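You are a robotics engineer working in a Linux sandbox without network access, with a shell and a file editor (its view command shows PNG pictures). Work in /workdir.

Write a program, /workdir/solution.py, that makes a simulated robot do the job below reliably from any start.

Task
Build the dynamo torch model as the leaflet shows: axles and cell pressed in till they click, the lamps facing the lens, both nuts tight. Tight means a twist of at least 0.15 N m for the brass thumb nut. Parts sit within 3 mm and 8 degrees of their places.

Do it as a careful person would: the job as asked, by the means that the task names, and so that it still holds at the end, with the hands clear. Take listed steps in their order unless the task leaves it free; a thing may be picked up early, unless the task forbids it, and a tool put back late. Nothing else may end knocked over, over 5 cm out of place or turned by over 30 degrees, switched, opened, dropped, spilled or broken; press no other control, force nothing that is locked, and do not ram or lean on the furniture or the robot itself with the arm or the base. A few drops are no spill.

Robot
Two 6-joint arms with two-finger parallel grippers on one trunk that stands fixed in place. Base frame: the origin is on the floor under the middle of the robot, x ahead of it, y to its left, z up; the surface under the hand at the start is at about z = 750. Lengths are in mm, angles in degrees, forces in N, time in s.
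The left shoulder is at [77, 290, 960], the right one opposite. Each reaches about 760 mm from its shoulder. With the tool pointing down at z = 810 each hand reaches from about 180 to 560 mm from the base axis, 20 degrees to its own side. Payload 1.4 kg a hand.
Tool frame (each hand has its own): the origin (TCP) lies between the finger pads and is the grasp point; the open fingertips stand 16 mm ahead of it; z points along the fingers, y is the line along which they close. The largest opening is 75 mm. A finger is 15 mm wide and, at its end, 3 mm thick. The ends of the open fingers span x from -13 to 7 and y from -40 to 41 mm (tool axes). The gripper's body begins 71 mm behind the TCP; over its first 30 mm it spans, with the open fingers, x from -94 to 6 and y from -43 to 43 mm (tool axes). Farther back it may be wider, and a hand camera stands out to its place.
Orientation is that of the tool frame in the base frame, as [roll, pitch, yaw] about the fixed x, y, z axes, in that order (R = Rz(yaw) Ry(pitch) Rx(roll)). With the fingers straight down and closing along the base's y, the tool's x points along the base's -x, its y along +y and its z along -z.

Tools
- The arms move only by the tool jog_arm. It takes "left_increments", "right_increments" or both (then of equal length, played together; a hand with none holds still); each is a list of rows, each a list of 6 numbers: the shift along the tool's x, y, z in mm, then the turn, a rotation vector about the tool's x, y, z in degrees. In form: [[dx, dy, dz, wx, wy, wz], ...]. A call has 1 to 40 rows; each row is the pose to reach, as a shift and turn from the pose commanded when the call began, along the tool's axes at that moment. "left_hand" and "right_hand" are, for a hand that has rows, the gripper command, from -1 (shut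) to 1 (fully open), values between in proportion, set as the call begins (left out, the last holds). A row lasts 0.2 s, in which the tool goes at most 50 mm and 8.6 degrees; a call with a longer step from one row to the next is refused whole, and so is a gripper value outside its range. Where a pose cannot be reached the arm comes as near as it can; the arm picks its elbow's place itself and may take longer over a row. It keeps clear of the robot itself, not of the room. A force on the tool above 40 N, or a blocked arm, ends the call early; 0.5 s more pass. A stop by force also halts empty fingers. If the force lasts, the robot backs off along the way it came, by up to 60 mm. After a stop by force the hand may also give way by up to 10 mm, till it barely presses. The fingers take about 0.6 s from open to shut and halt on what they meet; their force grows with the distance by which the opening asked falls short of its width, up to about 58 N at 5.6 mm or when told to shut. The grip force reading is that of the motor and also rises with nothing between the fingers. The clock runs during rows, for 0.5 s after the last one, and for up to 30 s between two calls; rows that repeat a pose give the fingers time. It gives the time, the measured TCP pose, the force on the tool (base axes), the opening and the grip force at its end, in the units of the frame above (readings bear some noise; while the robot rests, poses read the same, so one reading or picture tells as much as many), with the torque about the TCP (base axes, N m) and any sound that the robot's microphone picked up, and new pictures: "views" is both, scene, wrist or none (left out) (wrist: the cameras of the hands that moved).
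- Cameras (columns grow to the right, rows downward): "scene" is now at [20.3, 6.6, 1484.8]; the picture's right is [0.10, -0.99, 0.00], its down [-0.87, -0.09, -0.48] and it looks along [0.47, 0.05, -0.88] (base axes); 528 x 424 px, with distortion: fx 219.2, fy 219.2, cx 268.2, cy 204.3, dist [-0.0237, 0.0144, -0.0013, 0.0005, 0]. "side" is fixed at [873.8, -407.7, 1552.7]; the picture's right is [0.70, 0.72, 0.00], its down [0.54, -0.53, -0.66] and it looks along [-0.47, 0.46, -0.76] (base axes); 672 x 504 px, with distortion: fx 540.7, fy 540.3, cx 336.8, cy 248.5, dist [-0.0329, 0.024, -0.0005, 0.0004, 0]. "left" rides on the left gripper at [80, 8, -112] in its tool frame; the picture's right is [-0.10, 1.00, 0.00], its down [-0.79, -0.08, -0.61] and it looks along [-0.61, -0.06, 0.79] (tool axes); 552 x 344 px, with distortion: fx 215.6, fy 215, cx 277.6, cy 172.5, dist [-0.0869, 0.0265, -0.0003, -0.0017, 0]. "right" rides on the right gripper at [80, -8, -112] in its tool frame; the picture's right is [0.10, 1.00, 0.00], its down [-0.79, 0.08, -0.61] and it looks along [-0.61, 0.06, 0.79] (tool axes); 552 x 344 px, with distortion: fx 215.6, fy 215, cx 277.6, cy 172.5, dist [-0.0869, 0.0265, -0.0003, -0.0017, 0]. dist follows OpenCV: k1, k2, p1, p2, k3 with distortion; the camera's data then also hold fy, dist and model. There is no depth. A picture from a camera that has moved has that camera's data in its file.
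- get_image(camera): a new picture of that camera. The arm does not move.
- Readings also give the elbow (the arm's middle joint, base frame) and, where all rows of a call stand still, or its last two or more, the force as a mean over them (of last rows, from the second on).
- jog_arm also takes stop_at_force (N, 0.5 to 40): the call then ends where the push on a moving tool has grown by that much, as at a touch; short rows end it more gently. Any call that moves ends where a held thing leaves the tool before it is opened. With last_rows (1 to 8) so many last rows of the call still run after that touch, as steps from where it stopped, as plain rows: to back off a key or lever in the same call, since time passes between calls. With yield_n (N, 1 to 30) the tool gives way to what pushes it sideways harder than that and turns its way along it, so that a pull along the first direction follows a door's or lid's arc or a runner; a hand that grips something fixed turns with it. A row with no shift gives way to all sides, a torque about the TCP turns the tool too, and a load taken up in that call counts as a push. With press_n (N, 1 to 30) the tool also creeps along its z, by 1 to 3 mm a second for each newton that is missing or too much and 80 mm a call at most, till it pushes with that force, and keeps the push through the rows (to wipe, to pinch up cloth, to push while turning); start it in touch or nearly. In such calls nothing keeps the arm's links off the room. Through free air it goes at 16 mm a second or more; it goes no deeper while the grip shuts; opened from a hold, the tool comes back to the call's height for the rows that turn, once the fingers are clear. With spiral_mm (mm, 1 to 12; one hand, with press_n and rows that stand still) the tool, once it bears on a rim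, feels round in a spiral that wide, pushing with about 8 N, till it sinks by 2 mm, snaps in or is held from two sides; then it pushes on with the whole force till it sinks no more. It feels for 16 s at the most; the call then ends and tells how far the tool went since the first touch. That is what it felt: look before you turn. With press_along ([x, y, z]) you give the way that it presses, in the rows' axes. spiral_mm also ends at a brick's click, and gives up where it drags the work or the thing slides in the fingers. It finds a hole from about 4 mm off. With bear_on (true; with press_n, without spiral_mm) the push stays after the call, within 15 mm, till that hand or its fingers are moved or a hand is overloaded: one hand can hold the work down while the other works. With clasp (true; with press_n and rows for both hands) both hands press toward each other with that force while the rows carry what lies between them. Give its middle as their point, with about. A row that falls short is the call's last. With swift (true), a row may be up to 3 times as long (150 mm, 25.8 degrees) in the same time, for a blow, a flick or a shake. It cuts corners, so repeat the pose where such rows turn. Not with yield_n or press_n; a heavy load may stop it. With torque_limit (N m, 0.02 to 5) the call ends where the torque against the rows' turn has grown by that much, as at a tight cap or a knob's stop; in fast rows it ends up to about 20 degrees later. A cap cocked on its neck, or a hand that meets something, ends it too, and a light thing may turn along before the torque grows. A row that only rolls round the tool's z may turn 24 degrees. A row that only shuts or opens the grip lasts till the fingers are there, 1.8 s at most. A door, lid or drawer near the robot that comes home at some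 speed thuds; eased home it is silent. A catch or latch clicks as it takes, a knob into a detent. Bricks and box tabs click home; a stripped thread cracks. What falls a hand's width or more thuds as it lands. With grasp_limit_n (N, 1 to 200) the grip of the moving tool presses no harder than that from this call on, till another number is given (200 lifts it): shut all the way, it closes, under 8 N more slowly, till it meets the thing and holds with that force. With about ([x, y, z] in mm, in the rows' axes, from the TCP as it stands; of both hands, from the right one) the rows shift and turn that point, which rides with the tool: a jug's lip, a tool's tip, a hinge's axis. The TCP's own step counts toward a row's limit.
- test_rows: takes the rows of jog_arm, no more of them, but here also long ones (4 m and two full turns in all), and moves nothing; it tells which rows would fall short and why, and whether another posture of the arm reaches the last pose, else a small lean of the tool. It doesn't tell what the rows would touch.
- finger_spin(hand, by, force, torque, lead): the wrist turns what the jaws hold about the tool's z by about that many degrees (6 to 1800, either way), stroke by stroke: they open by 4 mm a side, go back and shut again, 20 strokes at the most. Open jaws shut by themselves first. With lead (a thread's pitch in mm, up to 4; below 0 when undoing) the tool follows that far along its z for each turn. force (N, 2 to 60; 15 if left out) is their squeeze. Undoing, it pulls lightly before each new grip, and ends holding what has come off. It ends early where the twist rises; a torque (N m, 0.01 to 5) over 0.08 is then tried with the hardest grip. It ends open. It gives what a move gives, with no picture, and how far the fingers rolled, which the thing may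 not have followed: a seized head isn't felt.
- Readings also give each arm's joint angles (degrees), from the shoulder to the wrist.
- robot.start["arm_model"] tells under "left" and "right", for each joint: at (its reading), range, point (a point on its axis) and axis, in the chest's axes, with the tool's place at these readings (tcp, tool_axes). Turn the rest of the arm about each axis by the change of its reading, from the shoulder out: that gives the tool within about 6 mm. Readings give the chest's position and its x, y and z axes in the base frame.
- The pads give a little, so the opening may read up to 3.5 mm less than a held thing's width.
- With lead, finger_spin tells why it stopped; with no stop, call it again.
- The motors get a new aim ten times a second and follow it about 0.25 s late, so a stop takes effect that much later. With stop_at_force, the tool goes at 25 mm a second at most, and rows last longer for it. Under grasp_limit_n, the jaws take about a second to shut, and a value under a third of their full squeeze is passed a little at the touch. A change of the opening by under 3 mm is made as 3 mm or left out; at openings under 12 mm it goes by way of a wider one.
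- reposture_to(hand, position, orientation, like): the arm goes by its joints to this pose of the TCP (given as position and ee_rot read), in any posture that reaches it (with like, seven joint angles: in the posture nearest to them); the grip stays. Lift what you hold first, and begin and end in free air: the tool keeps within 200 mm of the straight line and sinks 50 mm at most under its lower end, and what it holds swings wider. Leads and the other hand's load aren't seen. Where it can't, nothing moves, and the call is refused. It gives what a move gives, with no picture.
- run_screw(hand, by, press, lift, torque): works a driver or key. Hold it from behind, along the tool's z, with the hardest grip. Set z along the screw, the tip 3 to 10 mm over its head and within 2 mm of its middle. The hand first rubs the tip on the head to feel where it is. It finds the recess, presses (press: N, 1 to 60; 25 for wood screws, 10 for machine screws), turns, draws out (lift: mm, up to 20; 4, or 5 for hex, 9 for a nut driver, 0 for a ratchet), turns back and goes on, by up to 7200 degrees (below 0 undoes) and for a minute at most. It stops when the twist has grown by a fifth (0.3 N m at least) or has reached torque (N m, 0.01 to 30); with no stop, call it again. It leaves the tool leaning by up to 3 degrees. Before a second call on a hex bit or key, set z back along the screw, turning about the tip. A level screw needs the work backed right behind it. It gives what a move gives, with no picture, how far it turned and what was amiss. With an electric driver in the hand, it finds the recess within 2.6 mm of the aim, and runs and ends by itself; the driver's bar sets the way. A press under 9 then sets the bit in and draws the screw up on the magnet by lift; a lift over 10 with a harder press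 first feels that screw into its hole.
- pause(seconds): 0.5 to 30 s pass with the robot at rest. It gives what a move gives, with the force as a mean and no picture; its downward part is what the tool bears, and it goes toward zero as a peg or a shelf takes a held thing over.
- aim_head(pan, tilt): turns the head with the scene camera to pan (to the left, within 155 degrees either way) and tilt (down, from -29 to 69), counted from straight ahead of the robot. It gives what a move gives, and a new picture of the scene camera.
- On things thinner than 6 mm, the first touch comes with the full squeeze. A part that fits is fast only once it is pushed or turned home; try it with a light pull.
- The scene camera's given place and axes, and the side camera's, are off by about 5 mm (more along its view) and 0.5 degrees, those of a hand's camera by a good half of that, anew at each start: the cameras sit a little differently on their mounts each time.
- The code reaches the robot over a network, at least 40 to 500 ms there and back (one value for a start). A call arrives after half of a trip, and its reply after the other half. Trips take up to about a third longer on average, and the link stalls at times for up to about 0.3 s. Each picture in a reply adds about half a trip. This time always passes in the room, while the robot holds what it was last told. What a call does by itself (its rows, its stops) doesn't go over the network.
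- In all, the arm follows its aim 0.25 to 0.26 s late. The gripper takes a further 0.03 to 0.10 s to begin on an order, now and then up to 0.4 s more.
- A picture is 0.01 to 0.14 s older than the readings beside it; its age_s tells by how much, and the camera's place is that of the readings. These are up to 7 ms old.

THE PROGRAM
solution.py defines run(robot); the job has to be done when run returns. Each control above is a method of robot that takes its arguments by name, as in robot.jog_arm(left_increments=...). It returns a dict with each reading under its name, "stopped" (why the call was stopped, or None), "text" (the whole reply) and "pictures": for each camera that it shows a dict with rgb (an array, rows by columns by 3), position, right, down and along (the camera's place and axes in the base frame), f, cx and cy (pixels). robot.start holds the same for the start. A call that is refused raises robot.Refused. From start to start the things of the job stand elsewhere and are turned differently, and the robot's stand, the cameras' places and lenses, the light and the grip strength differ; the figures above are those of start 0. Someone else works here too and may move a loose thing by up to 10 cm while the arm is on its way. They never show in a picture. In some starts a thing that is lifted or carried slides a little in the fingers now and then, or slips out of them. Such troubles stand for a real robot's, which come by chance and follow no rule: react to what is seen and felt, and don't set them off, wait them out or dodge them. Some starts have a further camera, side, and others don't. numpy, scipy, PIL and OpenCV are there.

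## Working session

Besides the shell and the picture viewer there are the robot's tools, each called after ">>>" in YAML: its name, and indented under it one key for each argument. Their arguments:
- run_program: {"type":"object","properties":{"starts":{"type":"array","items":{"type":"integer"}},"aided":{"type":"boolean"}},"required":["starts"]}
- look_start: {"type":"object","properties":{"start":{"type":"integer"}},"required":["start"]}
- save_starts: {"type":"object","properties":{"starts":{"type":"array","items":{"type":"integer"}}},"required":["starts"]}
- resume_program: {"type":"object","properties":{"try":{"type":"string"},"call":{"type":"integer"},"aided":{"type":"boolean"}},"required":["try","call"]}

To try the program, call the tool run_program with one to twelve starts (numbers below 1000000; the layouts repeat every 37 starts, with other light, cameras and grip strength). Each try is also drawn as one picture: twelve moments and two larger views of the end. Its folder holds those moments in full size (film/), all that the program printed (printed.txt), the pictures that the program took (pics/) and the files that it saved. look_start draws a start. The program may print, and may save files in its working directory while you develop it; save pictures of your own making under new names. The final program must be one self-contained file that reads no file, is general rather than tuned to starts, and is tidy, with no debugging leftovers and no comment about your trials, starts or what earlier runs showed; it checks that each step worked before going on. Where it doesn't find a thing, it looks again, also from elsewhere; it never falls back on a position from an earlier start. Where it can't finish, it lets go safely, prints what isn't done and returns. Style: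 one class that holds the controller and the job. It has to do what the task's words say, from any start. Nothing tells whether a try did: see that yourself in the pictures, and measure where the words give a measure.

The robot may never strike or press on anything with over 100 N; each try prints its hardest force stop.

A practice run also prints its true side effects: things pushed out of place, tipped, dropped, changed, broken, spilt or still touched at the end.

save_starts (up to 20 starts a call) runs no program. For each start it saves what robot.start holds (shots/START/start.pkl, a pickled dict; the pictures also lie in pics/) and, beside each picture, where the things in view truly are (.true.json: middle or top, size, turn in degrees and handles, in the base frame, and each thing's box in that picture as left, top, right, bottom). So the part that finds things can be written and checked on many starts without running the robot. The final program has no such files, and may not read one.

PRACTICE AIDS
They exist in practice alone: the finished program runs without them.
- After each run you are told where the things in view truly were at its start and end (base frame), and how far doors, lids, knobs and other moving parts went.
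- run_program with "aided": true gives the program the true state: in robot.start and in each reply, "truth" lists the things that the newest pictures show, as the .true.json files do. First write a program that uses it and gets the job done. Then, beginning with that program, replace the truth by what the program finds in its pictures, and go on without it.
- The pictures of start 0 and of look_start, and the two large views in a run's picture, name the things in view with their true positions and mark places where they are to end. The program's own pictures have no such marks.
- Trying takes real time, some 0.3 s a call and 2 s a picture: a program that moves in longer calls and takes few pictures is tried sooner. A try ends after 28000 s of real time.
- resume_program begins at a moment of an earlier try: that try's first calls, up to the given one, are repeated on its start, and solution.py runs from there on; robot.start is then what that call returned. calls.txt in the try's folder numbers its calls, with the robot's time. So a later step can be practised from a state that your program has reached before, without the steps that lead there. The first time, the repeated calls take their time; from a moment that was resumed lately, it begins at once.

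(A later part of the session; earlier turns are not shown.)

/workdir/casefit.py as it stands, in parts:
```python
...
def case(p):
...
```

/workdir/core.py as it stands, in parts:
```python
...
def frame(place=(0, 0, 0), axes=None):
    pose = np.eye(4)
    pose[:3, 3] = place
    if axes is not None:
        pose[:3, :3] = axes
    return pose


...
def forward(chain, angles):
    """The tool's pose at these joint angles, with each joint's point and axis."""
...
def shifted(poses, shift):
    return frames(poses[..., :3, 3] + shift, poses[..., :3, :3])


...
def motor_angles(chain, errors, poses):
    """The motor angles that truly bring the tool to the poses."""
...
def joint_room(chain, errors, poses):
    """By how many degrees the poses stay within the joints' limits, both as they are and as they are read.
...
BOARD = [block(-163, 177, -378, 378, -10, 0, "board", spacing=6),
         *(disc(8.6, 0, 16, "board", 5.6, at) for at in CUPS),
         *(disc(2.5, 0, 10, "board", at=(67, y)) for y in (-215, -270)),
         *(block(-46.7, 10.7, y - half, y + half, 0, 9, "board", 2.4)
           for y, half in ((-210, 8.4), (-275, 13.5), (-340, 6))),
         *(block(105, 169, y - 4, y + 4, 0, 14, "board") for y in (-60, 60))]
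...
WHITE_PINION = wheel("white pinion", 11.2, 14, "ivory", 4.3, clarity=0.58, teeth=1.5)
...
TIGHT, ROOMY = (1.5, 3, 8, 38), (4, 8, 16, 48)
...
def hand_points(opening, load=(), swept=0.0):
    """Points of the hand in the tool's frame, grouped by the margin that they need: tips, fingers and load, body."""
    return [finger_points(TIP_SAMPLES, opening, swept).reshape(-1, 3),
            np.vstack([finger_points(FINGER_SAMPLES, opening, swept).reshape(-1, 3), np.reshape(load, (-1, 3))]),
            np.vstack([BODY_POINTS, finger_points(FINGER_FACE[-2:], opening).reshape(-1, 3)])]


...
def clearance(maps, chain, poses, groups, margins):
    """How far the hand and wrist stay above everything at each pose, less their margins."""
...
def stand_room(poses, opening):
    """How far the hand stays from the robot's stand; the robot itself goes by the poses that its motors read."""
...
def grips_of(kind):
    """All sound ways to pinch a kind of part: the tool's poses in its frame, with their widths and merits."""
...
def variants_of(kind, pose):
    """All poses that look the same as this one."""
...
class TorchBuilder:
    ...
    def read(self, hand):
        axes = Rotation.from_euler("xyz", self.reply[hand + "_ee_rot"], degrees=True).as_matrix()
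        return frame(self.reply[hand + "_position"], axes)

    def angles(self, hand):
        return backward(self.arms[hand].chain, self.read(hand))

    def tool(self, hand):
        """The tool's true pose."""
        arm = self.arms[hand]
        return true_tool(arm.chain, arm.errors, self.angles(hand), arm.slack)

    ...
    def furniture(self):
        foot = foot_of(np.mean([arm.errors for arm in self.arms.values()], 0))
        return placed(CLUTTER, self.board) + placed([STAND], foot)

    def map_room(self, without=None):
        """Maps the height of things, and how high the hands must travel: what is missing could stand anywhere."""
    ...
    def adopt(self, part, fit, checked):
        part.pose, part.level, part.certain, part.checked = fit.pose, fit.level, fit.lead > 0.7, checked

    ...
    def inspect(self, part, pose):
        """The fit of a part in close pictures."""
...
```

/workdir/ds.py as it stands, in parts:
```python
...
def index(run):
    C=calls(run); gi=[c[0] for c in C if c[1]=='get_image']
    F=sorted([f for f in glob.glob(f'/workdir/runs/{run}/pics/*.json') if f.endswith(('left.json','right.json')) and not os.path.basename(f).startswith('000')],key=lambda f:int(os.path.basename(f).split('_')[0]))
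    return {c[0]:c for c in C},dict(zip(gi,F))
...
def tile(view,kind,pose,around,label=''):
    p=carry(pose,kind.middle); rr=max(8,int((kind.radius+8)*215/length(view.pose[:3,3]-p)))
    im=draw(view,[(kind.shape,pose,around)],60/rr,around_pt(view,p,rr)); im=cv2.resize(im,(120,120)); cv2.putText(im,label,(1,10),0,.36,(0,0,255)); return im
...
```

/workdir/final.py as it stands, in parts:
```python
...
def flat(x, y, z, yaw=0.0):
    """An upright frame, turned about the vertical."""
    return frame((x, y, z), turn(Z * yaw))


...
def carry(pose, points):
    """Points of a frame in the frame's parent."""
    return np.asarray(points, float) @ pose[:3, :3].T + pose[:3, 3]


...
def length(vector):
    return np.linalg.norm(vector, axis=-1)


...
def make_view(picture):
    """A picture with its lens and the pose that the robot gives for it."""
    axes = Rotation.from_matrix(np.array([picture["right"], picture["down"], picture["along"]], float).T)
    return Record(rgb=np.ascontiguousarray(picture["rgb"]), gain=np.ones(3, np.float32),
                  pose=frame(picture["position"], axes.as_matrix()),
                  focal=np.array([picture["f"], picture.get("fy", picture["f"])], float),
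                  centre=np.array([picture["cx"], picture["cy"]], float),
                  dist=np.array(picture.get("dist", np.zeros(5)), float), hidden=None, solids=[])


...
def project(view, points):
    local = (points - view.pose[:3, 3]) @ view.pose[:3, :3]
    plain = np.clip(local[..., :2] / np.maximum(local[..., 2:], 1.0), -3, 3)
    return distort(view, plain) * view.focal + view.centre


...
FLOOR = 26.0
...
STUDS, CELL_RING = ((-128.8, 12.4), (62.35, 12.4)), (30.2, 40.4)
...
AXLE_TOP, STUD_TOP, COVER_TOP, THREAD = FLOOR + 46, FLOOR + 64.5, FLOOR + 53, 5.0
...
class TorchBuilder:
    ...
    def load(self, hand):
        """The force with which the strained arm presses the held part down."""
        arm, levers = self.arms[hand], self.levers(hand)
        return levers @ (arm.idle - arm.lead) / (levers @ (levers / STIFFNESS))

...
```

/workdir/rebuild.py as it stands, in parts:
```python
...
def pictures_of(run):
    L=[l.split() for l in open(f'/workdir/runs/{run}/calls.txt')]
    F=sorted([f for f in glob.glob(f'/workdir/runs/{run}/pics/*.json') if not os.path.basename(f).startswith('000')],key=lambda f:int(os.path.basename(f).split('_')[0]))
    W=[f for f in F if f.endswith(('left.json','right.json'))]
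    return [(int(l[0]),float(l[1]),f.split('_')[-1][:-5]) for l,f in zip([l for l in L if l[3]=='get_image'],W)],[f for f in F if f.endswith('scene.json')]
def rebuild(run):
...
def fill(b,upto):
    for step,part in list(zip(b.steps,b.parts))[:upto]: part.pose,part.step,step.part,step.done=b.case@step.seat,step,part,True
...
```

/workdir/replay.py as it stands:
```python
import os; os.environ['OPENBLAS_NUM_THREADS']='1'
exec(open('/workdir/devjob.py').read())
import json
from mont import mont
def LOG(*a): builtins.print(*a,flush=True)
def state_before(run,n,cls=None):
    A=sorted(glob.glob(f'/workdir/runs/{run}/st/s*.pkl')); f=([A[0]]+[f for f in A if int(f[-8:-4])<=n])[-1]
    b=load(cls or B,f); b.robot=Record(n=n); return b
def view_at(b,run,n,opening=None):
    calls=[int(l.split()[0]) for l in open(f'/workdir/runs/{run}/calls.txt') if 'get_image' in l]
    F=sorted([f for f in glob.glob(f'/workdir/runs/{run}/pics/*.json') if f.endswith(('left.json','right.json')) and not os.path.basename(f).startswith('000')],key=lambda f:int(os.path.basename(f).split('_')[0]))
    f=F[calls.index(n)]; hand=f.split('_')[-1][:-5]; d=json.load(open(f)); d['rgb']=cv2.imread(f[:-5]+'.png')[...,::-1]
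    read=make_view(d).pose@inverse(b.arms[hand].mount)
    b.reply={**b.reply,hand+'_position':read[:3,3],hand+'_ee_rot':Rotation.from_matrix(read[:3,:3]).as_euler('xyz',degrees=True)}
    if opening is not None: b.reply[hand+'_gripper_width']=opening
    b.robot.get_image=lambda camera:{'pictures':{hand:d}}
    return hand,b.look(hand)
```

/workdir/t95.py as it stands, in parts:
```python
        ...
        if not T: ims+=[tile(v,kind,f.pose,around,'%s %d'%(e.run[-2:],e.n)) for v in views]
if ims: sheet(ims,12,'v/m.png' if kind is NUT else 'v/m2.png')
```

```bash
cd /workdir && cat > t148.py <<'EOF'
"""t148.py RUNPREFIX 'start:x,y,yaw' ... : last close pictures of lamp end, cell and both nuts"""
import sys,glob,os,json,cv2,numpy as np
from final import *
rows=[]
for arg in sys.argv[2:]:
    s,c=arg.split(':'); x,y,yaw=map(float,c.split(',')); case=flat(x,y,760,yaw); run=f'{sys.argv[1]}_start{s}'
    F=sorted([f for f in glob.glob(f'runs/{run}/pics/*.json') if f.endswith(('left.json','right.json'))],key=lambda f:-int(os.path.basename(f).split('_')[0]))
    D=[(f,json.load(open(f))) for f in F]; row=[]
    for name,p,r,face in (('lamps',(92,12.35,FLOOR+28),38,1),('lamp back',(92,12.35,FLOOR+28),38,-1),('cell',(*CELL_RING,FLOOR+25),35,0),('nut1',(*STUDS[0],COVER_TOP+4),28,0),('nut2',(*STUDS[1],COVER_TOP+4),28,0),('all',(10,12,FLOOR+30),150,0)):
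        p=carry(case,np.array(p,float)); im=np.zeros((230,230,3),np.uint8)
        for f,d in D:
            to=np.array(d['position'])-p; dist=length(to)
            if dist>(300 if face else 250) or face and face*to@case[:3,0]/dist<0.2: continue
            d['rgb']=np.zeros((344,552,3),np.uint8); v=make_view(d); u=project(v,p)
            if not(50<u[0]<500 and 30<u[1]<(200 if 170<u[0]<390 else 310)): continue
            k=115/(r*215/dist); im=cv2.warpAffine(cv2.imread(f[:-5]+'.png'),np.array([[k,0,115-k*u[0]],[0,k,115-k*u[1]]]),(230,230),flags=cv2.INTER_CUBIC); name+=' -%d'%F.index(f); break
        cv2.putText(im,f'{s} {name}',(2,12),0,.45,(0,0,255)); row.append(im)
    rows.append(np.hstack(row))
cv2.imwrite('v/m.png',np.vstack(rows[:5]))
if rows[5:]: cv2.imwrite('v/m2.png',np.vstack(rows[5:]))
EOF
time python t148.py 062 224:355,195,-90 225:355,95,-90 226:456,45,-90 227:459,138,-91 229:355,45,-90 230:454,95,-90 231:355,45,-90 232:355,145,-90 233:409,136,-108
```

```text
real	0m4.132s
user	0m1.159s
sys	0m0.364s
```

View /workdir/v/m.png

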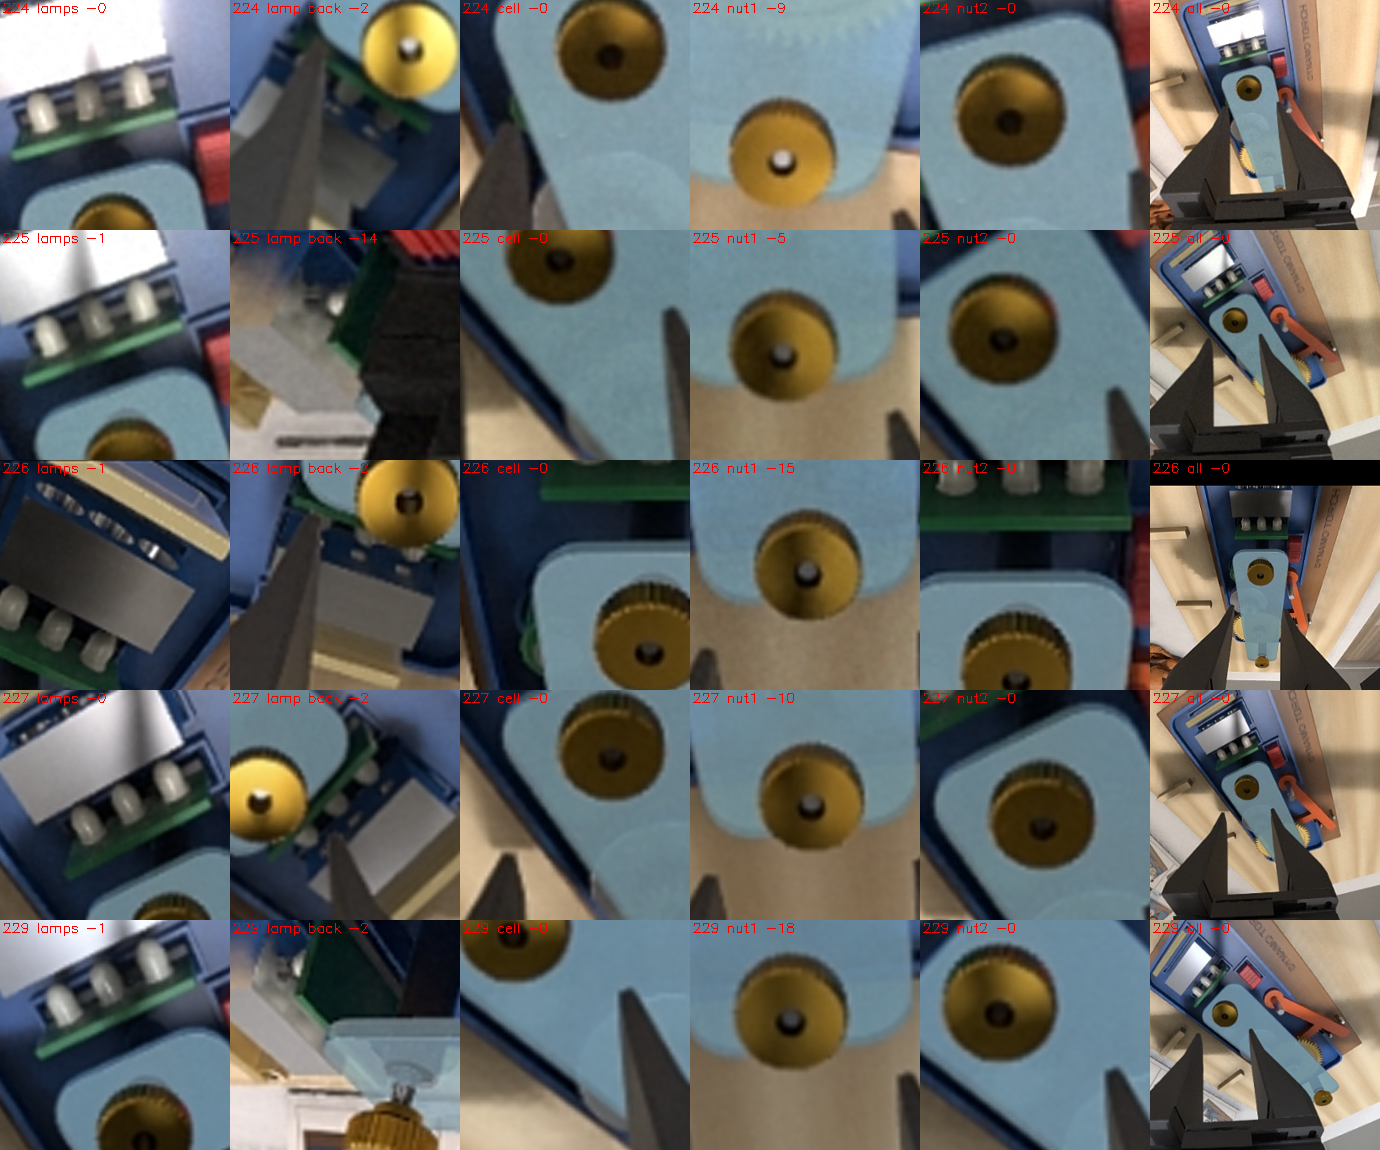

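View /workdir/v/m2.png

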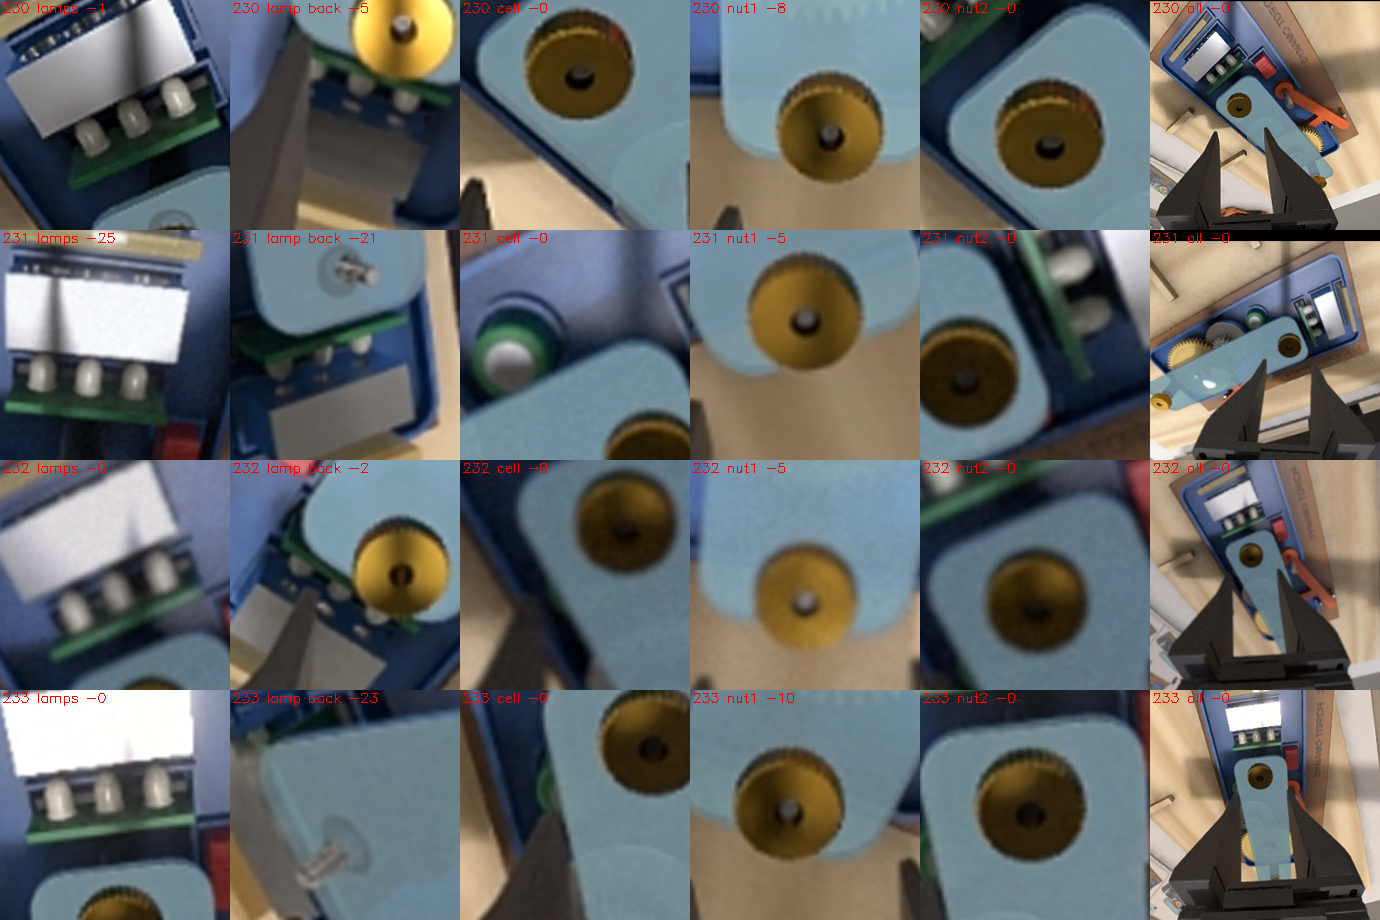

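```bash
cd /workdir && cat > t149.py <<'EOF'
"""t149.py RUNPREFIX 'start:x,y,yaw' ... : the last pictures in which the cover cannot hide the cell / switch"""
import sys,glob,os,json,cv2,numpy as np
from final import *
cols=[]
for arg in sys.argv[2:]:
    s,c=arg.split(':'); x,y,yaw=map(float,c.split(',')); case=flat(x,y,760,yaw); run=f'{sys.argv[1]}_start{s}'
    F=sorted([f for f in glob.glob(f'runs/{run}/pics/*.json') if f.endswith(('left.json','right.json'))],key=lambda f:-int(os.path.basename(f).split('_')[0]))
    D=[(f,json.load(open(f))) for f in F]; col=[]
    for name,p,r,side,n in (('cell',(*CELL_RING,FLOOR+15),42,1,3),('switch',(58.35,-24.1,FLOOR+15),42,-1,1)):
        p=carry(case,np.array(p,float)); ims=[]
        for f,d in D:
            to=np.array(d['position'])-p; dist=length(to)
            if dist>300 or side*to@case[:3,1]/dist<0.0: continue
            d['rgb']=np.zeros((344,552,3),np.uint8); v=make_view(d); u=project(v,p)
            if not(50<u[0]<500 and 30<u[1]<(190 if 150<u[0]<410 else 300)): continue
            k=75/(r*215/dist); im=cv2.warpAffine(cv2.imread(f[:-5]+'.png'),np.array([[k,0,75-k*u[0]],[0,k,75-k*u[1]]]),(150,150),flags=cv2.INTER_CUBIC)
            cv2.putText(im,f'{s} {name} -{F.index(f)}',(2,12),0,.45,(0,0,255)); ims.append(im)
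            if len(ims)==n: break
        col+=ims+[np.zeros((150,150,3),np.uint8)]*(n-len(ims))
    cols.append(np.vstack(col))
cv2.imwrite('v/m2.png',np.hstack(cols))
EOF
python t149.py 062 224:355,195,-90 225:355,95,-90 226:456,45,-90 227:459,138,-91 229:355,45,-90 230:454,95,-90 231:355,45,-90 232:355,145,-90 233:409,136,-108; sed -n 1,38p src/f_space.py; grep -n "def foot_of" -A8 src/b_arm.py; grep -n "def joint_room" -A16 src/b_arm.py;  grep -n "def backward" -A30 src/b_arm.py; grep -n "def make_chain" -A22 src/b_arm.py; grep -n "def wheel" -A10 src/d_models.py
```

```text
# ---------------------------------------------------------------- the hand and the room that it needs

FINGERTIP = 16.0
FINGER_FACE = np.array([(7, 16), (-6, 16), (-25, -3), (-54, -33), (-95, -49), (-95, -70), (7, -70)], float)
MAP_CORNER, MAP_SIZE = np.array([0.0, -800.0]), (900, 1600)
TIGHT, ROOMY = (1.5, 3, 8, 38), (4, 8, 16, 48)


def finger_points(face, opening, swept=0.0):
    """Points on the sides of both fingers over (x, z) points of their face, and of their pads once they have shut."""
    thick = np.clip(0.168 * (7 - face[:, 0]) + 0.36 * (FINGERTIP - face[:, 1]) - 2.5, 3, 28)
    return np.array([np.c_[face[:, 0], side * (opening / 2 + 0 * thick + out), face[:, 1]]
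                     for side in (-1, 1) for out in (0, thick, -swept / 2)[:2 + bool(swept)]])


def face_samples(spacing, z0, z1):
    """Points that cover a band of a finger's face."""
    points = []
    for z in np.linspace(z0, z1, int(np.ceil((z1 - z0) / spacing)) + 1):
        far = np.interp(z, FINGER_FACE[5:0:-1, 1], FINGER_FACE[5:0:-1, 0])
        points += [(x, z) for x in np.linspace(far, 7, int(np.ceil((7 - far) / spacing)) + 1)]
    return np.array(points)


def box_points(*spans, spacing):
    """Points that cover the surface of a box."""
    axes = [np.linspace(low, high, int(np.ceil((high - low) / spacing)) + 1) for low, high in spans]
    points = np.stack(np.meshgrid(*axes), -1).reshape(-1, 3)
    return points[(points[:, :, None] == np.array(spans)).any((1, 2))]


TIP_SAMPLES, FINGER_SAMPLES = face_samples(6.5, -4, FINGERTIP), face_samples(11, -49, -10)
BODY_POINTS = np.vstack([box_points((-94, 6), (-43, 43), (-101, -71), spacing=30),
                         box_points((68, 92), (-20, 20), (-124, -100), spacing=24),
                         np.linspace((60, 0, -120), (0, 0, -140), 5)])

107:def foot_of(errors):
108-    return nudge(np.eye(4), errors[FOOT], np.array([350.0, 0.0, 780.0]))
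109-
110-
111-def true_tool(chain, errors, angles, slack=0.0):
112-    """Where the tool truly is at these motor angles; slack is the side (-1 to 1) that the first motor pushed last."""
113-    links = angles + sag(chain, errors, angles) - np.multiply.outer(slack * errors[PLAY], np.eye(6)[0])
114-    return foot_of(errors) @ shifted(forward(chain, links)[0], trim(chain, errors, angles))
115-
129:def joint_room(chain, errors, poses):
130-    """By how many degrees the poses stay within the joints' limits, both as they are and as they are read.
131-
132-    The degrees of a stretched elbow count half, as they give little reach.
133-    """
134-    poses = inverse(foot_of(errors)) @ poses
135-    angles = np.stack([backward(chain, poses), backward(chain, shifted(poses, -trim(chain, errors))) - errors[ZEROS]])
136-    return np.minimum((angles - chain.limits[:, 0]) * (1, 1, 0.5, 1, 1, 1), chain.limits[:, 1] - angles).min((0, -1))
137-
138-
139-def sighting_misses(chain, errors, mount, sightings):
140-    """How far each sighting of a landmark puts it from its place."""
141-    angles, slack, seen, places = (np.array([vars(s)[key] for s in sightings])
142-                                   for key in ("angles", "slack", "seen", "place"))
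143-    implied = true_tool(chain, errors, angles, slack) @ nudge(mount, errors[MOUNT]) @ seen
144-    return np.c_[implied[:, :3, 3] - places[:, :3, 3], turn_of(places[:, :3, :3].swapaxes(1, 2) @ implied[:, :3, :3])]
145-
50:def backward(chain, poses):
51-    """The joint angles for tool poses; a pose out of reach gives angles beyond the limits."""
52-    base, shoulder, elbow, bend = chain.points[:4]
53-    wrist = poses[..., :3, :3] @ chain.wrist + poses[..., :3, 3] - base
54-    swing = np.degrees(np.arctan2(wrist[..., 1], wrist[..., 0]))
55-    m = spin(Z, -swing) @ poses[..., :3, :3] @ DOWN
56-    pitch = np.arctan2(m[..., 0, 2], m[..., 2, 2])
57-    drop = bend[2] - chain.points[5, 2]
58-    out = length(wrist[..., :2]) + base[0] - shoulder[0] + drop * np.sin(pitch)
59-    up = wrist[..., 2] + base[2] - shoulder[2] + drop * np.cos(pitch)
60-    upper, fore = length(elbow - shoulder), length(bend - elbow)
61-    cosine = (out ** 2 + up ** 2 - upper ** 2 - fore ** 2) / (2 * upper * fore)
62-    fold = np.arccos(np.clip(cosine, -1, 1))
63-    lift = np.arctan2(out, up) - np.arctan2(fore * np.sin(fold), upper + fore * np.cos(fold))
64-    kink = np.arctan2(bend[2] - elbow[2], bend[0] - elbow[0])
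65-    return np.stack([swing * chain.axes[0, 2], np.degrees(lift), np.degrees(fold + kink),
66-                     np.degrees(pitch - lift - fold - kink) + 180,
67-                     90 - np.degrees(np.arcsin(np.clip(m[..., 1, 2], -1, 1))) * chain.axes[4, 0],
68-                     np.degrees(np.arctan2(m[..., 1, 0], m[..., 1, 1])) * chain.axes[5, 2]], -1)
69-
70-
71-# An arm's errors: its joints' zeros, their give under the arm's weight, the camera's mount, the arm's foot, the
72-# shift that makes up for the zeros in the trimmed posture (it fades as the arm stretches) and the first joint's play.
73-ZEROS, GIVE, MOUNT, FOOT = (slice(k, k + 6) for k in range(0, 24, 6))
74-TRIM, FADE, PLAY = slice(24, 27), 27, 28
75-USUAL_ERRORS = np.array([0, 0, .4, 0, 0, 0, 0, .05, -.02, .26, .26, 0] + [0] * 12 + [0, 0, -0.9, 27, 0.08])
76-ERROR_SPREAD = np.array([1, 1, 1, 3, 3, 3, .01, .04, .08, .25, .3, .01, 3, 3, 3, .3, .3, .3,
77-                         10, 10, 5, .4, .5, .6, 1.7, 1.7, 1.7, 3, .04])
78-TRIMMED_POSTURE = np.array([0.0, 32.0, 124.0, 24.0, 90.0, 0.0])
79-LINK_MASSES = np.array([0.8, 1.0, 0.4, 0.8])
80-LINKS_CARRIED = np.arange(6)[:, None] <= np.array([1, 2, 3, 5])
34:def make_chain(start, hand):
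35-    """An arm's joints in the base frame, brought to the square posture, with the lengths that its inverse needs."""
36-    model, chest = start["arm_model"][hand], np.array(start["chest position"], float)
37-    at, limits, points, axes = (np.array(model[key], float)[MOVING_JOINTS] for key in ("at", "range", "point", "axis"))
38-    given = Record(angles=at, points=points + chest, axes=unit(axes),
39-                   tool=frame(chest + model["tcp"], Rotation.from_matrix(np.array(model["tool_axes"]).T).as_matrix()))
40-    tool, points, axes = forward(given, SQUARE_POSTURE)
41-    points[:, 1], points[2, 0] = points[0, 1], points[1, 0]
42-    wrist = np.array([points[3, 0], points[0, 1], points[4, 2]])
43-    points[5] = wrist
44-    limits[2, 0] = heading((points[3] - points[2])[::2]) + 10
45-    return Record(angles=SQUARE_POSTURE, points=points, axes=np.round(axes), limits=limits,
46-                  tool=frame((tool[0, 3], points[0, 1], tool[2, 3]), DOWN),
47-                  wrist=(wrist - tool[:3, 3]) * (-1, 0, -1))
48-
49-
50-def backward(chain, poses):
51-    """The joint angles for tool poses; a pose out of reach gives angles beyond the limits."""
52-    base, shoulder, elbow, bend = chain.points[:4]
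53-    wrist = poses[..., :3, :3] @ chain.wrist + poses[..., :3, 3] - base
54-    swing = np.degrees(np.arctan2(wrist[..., 1], wrist[..., 0]))
55-    m = spin(Z, -swing) @ poses[..., :3, :3] @ DOWN
56-    pitch = np.arctan2(m[..., 0, 2], m[..., 2, 2])
139:def wheel(name, radius, height, colour, bore=0.0, shape=None, clarity=0.75, teeth=0.0):
140-    return make_kind(name, shape or [disc(radius + teeth, 0, height, colour, bore)],
141-                     [hold(2 * radius, "y", (0, 0), (0, height))], round=True, twins=[UPSIDE_DOWN],
142-                     lying=[ON_FACE] * (radius < 20), colour=colour, bore=bore, clarity=clarity,
143-                     body=[disc(radius, 0, height, colour)] if teeth else None)
144-
145-
146-def box_holds(length_x, length_y, height, merit_y=0.0):
147-    across_x, across_y = (-length_x / 2, length_x / 2), (-length_y / 2, length_y / 2)
148-    return [hold(length_x, "x", across_y, (0, height)), hold(length_y, "y", across_x, (0, height), merit=merit_y),
149-            hold(height, "y", across_x, across_y, frame(Z * height / 2, ON_SIDE), merit_y - 1)]
```

View /workdir/v/m2.png

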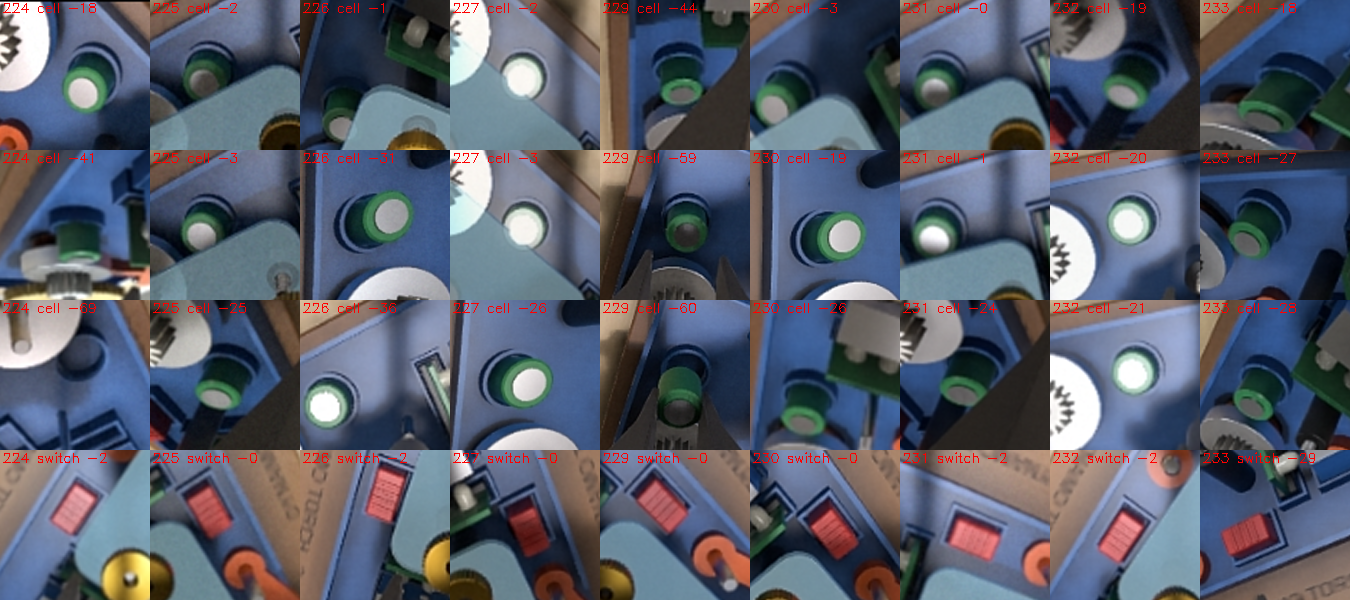

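```bash
cd /workdir && cat > t150.py <<'EOF'
exec(open('/workdir/rebuild.py').read().split("if __name__")[0])
np.set_printoptions(precision=1,suppress=True,linewidth=200)
K=WHITE_PINION
def setup(run,ns):
    b=state_before(run,0); fill(b,8); part=[p for p in b.parts if p.kind is K][0]; b.note=lambda *a,**k:None
    st=int(run.split('start')[1]); part.pose=frame(np.array({228:(179,245,755),231:(172,215,755)}[st],float))
    views=[view_at(b,run,n,30)[1] for n in ns]; b.close_ups=lambda *a,**k:views; b.nearer_hand=lambda p:'left'
    fit=b.inspect(part,part.pose); b.adopt(part,fit,True); b.map_room(part)
    LOG(run,'merit %.2f'%fit.merit,carry(fit.pose,K.middle),fit.pose[:3,2]*10,'stand edge',carry(b.furniture()[-1][1],np.array([166,230,830.])),'board edge',carry(b.board,np.array([BOARD[0].low[0],200,0])))
    return b,part
def why(b,part):
    G=grips_of(K); V=variants_of(K,part.pose); T=(V[:,None]@G.poses).reshape(-1,4,4); gm=np.tile(G.merits,len(V))
    ok=(T[:,2,2]<-0.2)&(np.abs(T[:,2,1])<0.56); T,gm=T[ok],gm[ok]
    for h,arm in b.arms.items():
        r0=joint_room(arm.chain,arm.errors,T); r50=joint_room(arm.chain,arm.errors,shifted(T,50*Z)); rs=joint_room(arm.chain,arm.errors,shifted(T,35*Z+25*X))
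        cl=clearance(b.maps,arm.chain,T,hand_points(32.4,swept=10),TIGHT)
        LOG(h,len(T),'reach',(r0>2).sum(),'clear',(cl>0).sum(),'both',((r0>2)&(cl>0)).sum(),'+lift',((r0>2)&(cl>0)&(r50>2)).sum(),'+slant lift',((r0>2)&(cl>0)&(rs>2)).sum())
        sc=np.minimum(np.minimum(r0,rs)-2,2*cl)
        for i in np.argsort(-sc)[:6]:
            a=motor_angles(arm.chain,arm.errors,T[i]); LOG('   room %.1f %.1f %.1f clear %.1f gm %.2f'%(r0[i],r50[i],rs[i],cl[i],gm[i]),'tip',carry(T[i],16*Z),'z',10*T[i,:3,2],'x',10*T[i,:3,0],a,stand_room(forward(arm.chain,a[None])[0],30))
    LOG(b.arms['left'].chain.limits.T)
if __name__=='__main__':
  for run,ns,s in (('062_start228',(590,592,594),597),('062_start231',(616,618,620),623)):
    b,part=setup(run,ns); why(b,part); view_at(b,run,s,32); T=b.tool('left'); LOG('USED tip',carry(T,16*Z),'z',10*T[:3,2],'x',10*T[:3,0],b.angles('left'))
EOF
time python t150.py
```

```text
062_start228 merit 1.10 [177.9 245.9 759.9] [-5.   0.9  8.6] stand edge [164.4 226.5 825.4] board edge [189.6 239.7 760. ]
left 8692 reach 3252 clear 0 both 0 +lift 0 +slant lift 0
   room 36.2 26.5 25.9 clear -10.1 gm 0.76 tip [178.7 245.5 756.7] z [-6.1 -1.3 -7.8] x [-7.9  0.4  6.1] [  6.6  41.5 125.4  50.3  79.2   3.4] [30.2]
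   room 36.2 26.5 25.9 clear -10.1 gm 0.76 tip [178.7 245.5 756.7] z [-6.1 -1.3 -7.8] x [-7.9  0.4  6.1] [  6.6  41.5 125.4  50.3  79.2   3.4] [30.2]
   room 13.1 18.2 21.6 clear -10.1 gm 1.83 tip [179.5 243.3 748.8] z [ 0.2 -2.6 -9.7] x [-9.6 -2.7  0.5] [ -1.8   4.5 161.8  13.1  75.7  14.8] [-7.3]
   room 13.1 18.2 21.6 clear -10.1 gm 1.83 tip [179.5 243.3 748.8] z [ 0.2 -2.6 -9.7] x [-9.6 -2.7  0.5] [ -1.8   4.5 161.8  13.1  75.7  14.8] [-7.3]
   room 23.7 28.1 31.8 clear -10.2 gm 1.83 tip [178.7 245.8 752.1] z [-1.2  0.2 -9.9] x [-9.8  1.7  1.2] [ 19.2  11.1 151.2  24.4  89.3   9.5] [7.3]
   room 23.7 28.1 31.8 clear -10.2 gm 1.83 tip [178.7 245.8 752.1] z [-1.2  0.2 -9.9] x [-9.8  1.7  1.2] [ 19.2  11.1 151.2  24.4  89.3   9.5] [7.3]
right 8692 reach 1626 clear 0 both 0 +lift 0 +slant lift 0
   room -13.8 -18.3 -17.8 clear -10.1 gm 0.76 tip [178.7 245.5 756.7] z [-6.1 -1.3 -7.8] x [-7.9  0.4  6.1] [ 65.1  90.9  13.8 102.   59.3  56.9] [-11.6]
   room -13.8 -18.3 -17.8 clear -10.1 gm 0.76 tip [178.7 245.5 756.7] z [-6.1 -1.3 -7.8] x [-7.9  0.4  6.1] [ 65.1  90.9  13.8 102.   59.3  56.9] [-11.6]
   room -0.7 -0.5 2.0 clear -10.1 gm 1.30 tip [178.8 247.6 755.3] z [-1.6  6.5 -7.4] x [-6.7  4.8  5.6] [ 66.3  53.9  96.4  -6.1  64.7 118.1] [-7.]
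   room -0.7 -0.5 2.0 clear -10.1 gm 1.30 tip [178.8 247.6 755.3] z [-1.6  6.5 -7.4] x [-6.7  4.8  5.6] [ 66.3  53.9  96.4  -6.1  64.7 118.1] [-7.]
   room -6.7 -11.3 -9.6 clear -10.1 gm 1.83 tip [179.5 243.3 748.8] z [ 0.2 -2.6 -9.7] x [-9.6 -2.7  0.5] [75.2 85.6 13.8 95.  94.  59.1] [-27.3]
   room -6.7 -11.3 -9.6 clear -10.1 gm 1.83 tip [179.5 243.3 748.8] z [ 0.2 -2.6 -9.7] x [-9.6 -2.7  0.5] [75.2 85.6 13.8 95.  94.  59.1] [-27.3]
[[-148.   -88.    23.8  -88.     2.  -118. ]
 [ 173.   118.   175.    88.   178.   118. ]]
USED tip [201.  243.9 802.1] z [-4.9 -1.2 -8.7] x [-8.4 -2.3  5. ] [  4.9  27.  126.4  55.7  81.6  17.9]
062_start231 merit 1.02 [172.  215.8 762.4] [-5.5  0.6  8.3] stand edge [157.9 236.4 827.3] board edge [182.2 248.9 760. ]
left 8456 reach 3286 clear 0 both 0 +lift 0 +slant lift 0
   room 42.7 31.4 32.2 clear -6.5 gm 0.56 tip [170.1 216.  763.8] z [-4.4  0.5 -9. ] x [-8.9  1.   4.5] [ 22.7  30.3 130.8  44.1  79.7  11.8] [17.3]
   room 42.7 31.4 32.2 clear -6.5 gm 0.56 tip [170.1 216.  763.8] z [-4.4  0.5 -9. ] x [-8.9  1.   4.5] [ 22.7  30.3 130.8  44.1  79.7  11.8] [17.3]
   room 18.1 23.2 26.0 clear -10.1 gm 1.83 tip [174.1 215.6 751.1] z [  0.6  -0.1 -10. ] x [-9.9  1.1 -0.6] [ 30.6   4.2 157.   15.   88.7  21.5] [-4.]
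   room 18.1 23.2 26.0 clear -10.1 gm 1.83 tip [174.1 215.6 751.1] z [  0.6  -0.1 -10. ] x [-9.9  1.1 -0.6] [ 30.6   4.2 157.   15.   88.7  21.5] [-4.]
   room 33.9 25.0 23.8 clear -10.1 gm 1.30 tip [171.6 215.1 757.8] z [-6.6 -1.8 -7.3] x [-7.5  0.1  6.7] [ 11.4  45.6 120.9  53.   69.    4.9] [31.7]
   room 33.9 25.0 23.8 clear -10.1 gm 1.30 tip [171.6 215.1 757.8] z [-6.6 -1.8 -7.3] x [-7.5  0.1  6.7] [ 11.4  45.6 120.9  53.   69.    4.9] [31.7]
right 8456 reach 2642 clear 0 both 0 +lift 0 +slant lift 0
   room -5.0 -5.4 -5.0 clear -5.5 gm 0.56 tip [170.1 216.  763.8] z [-4.4  0.5 -9. ] x [-8.9  1.   4.5] [64.7 86.8 13.9 86.  65.8 65.7] [10.8]
   room -5.0 -5.4 -5.0 clear -5.5 gm 0.56 tip [170.1 216.  763.8] z [-4.4  0.5 -9. ] x [-8.9  1.   4.5] [64.7 86.8 13.9 86.  65.8 65.7] [10.8]
   room 1.8 -5.0 -5.0 clear -10.1 gm 1.83 tip [174.1 215.6 751.1] z [  0.6  -0.1 -10. ] x [-9.9  1.1 -0.6] [74.4 76.7 27.3 72.4 94.3 77.5] [-6.5]
   room 1.8 -5.0 -5.0 clear -10.1 gm 1.83 tip [174.1 215.6 751.1] z [  0.6  -0.1 -10. ] x [-9.9  1.1 -0.6] [74.4 76.7 27.3 72.4 94.3 77.5] [-6.5]
   room -5.0 -5.1 -5.0 clear -10.1 gm 0.76 tip [173.1 215.7 759.1] z [-4.4  0.5 -9. ] x [-8.9  1.   4.5] [64.4 87.3 13.9 85.7 65.8 65.3] [15.]
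   room -5.0 -5.1 -5.0 clear -10.1 gm 0.76 tip [173.1 215.7 759.1] z [-4.4  0.5 -9. ] x [-8.9  1.   4.5] [64.4 87.3 13.9 85.7 65.8 65.3] [15.]
[[-148.   -88.    23.8  -88.     2.  -118. ]
 [ 173.   118.   175.    88.   178.   118. ]]
USED tip [190.2 225.4 796.9] z [-4.4 -2.5 -8.6] x [-7.5 -4.3  5. ] [  2.8  24.3 132.1  49.3  71.4  26.3]
real	0m2.076s
user	0m1.741s
sys	0m0.082s
```

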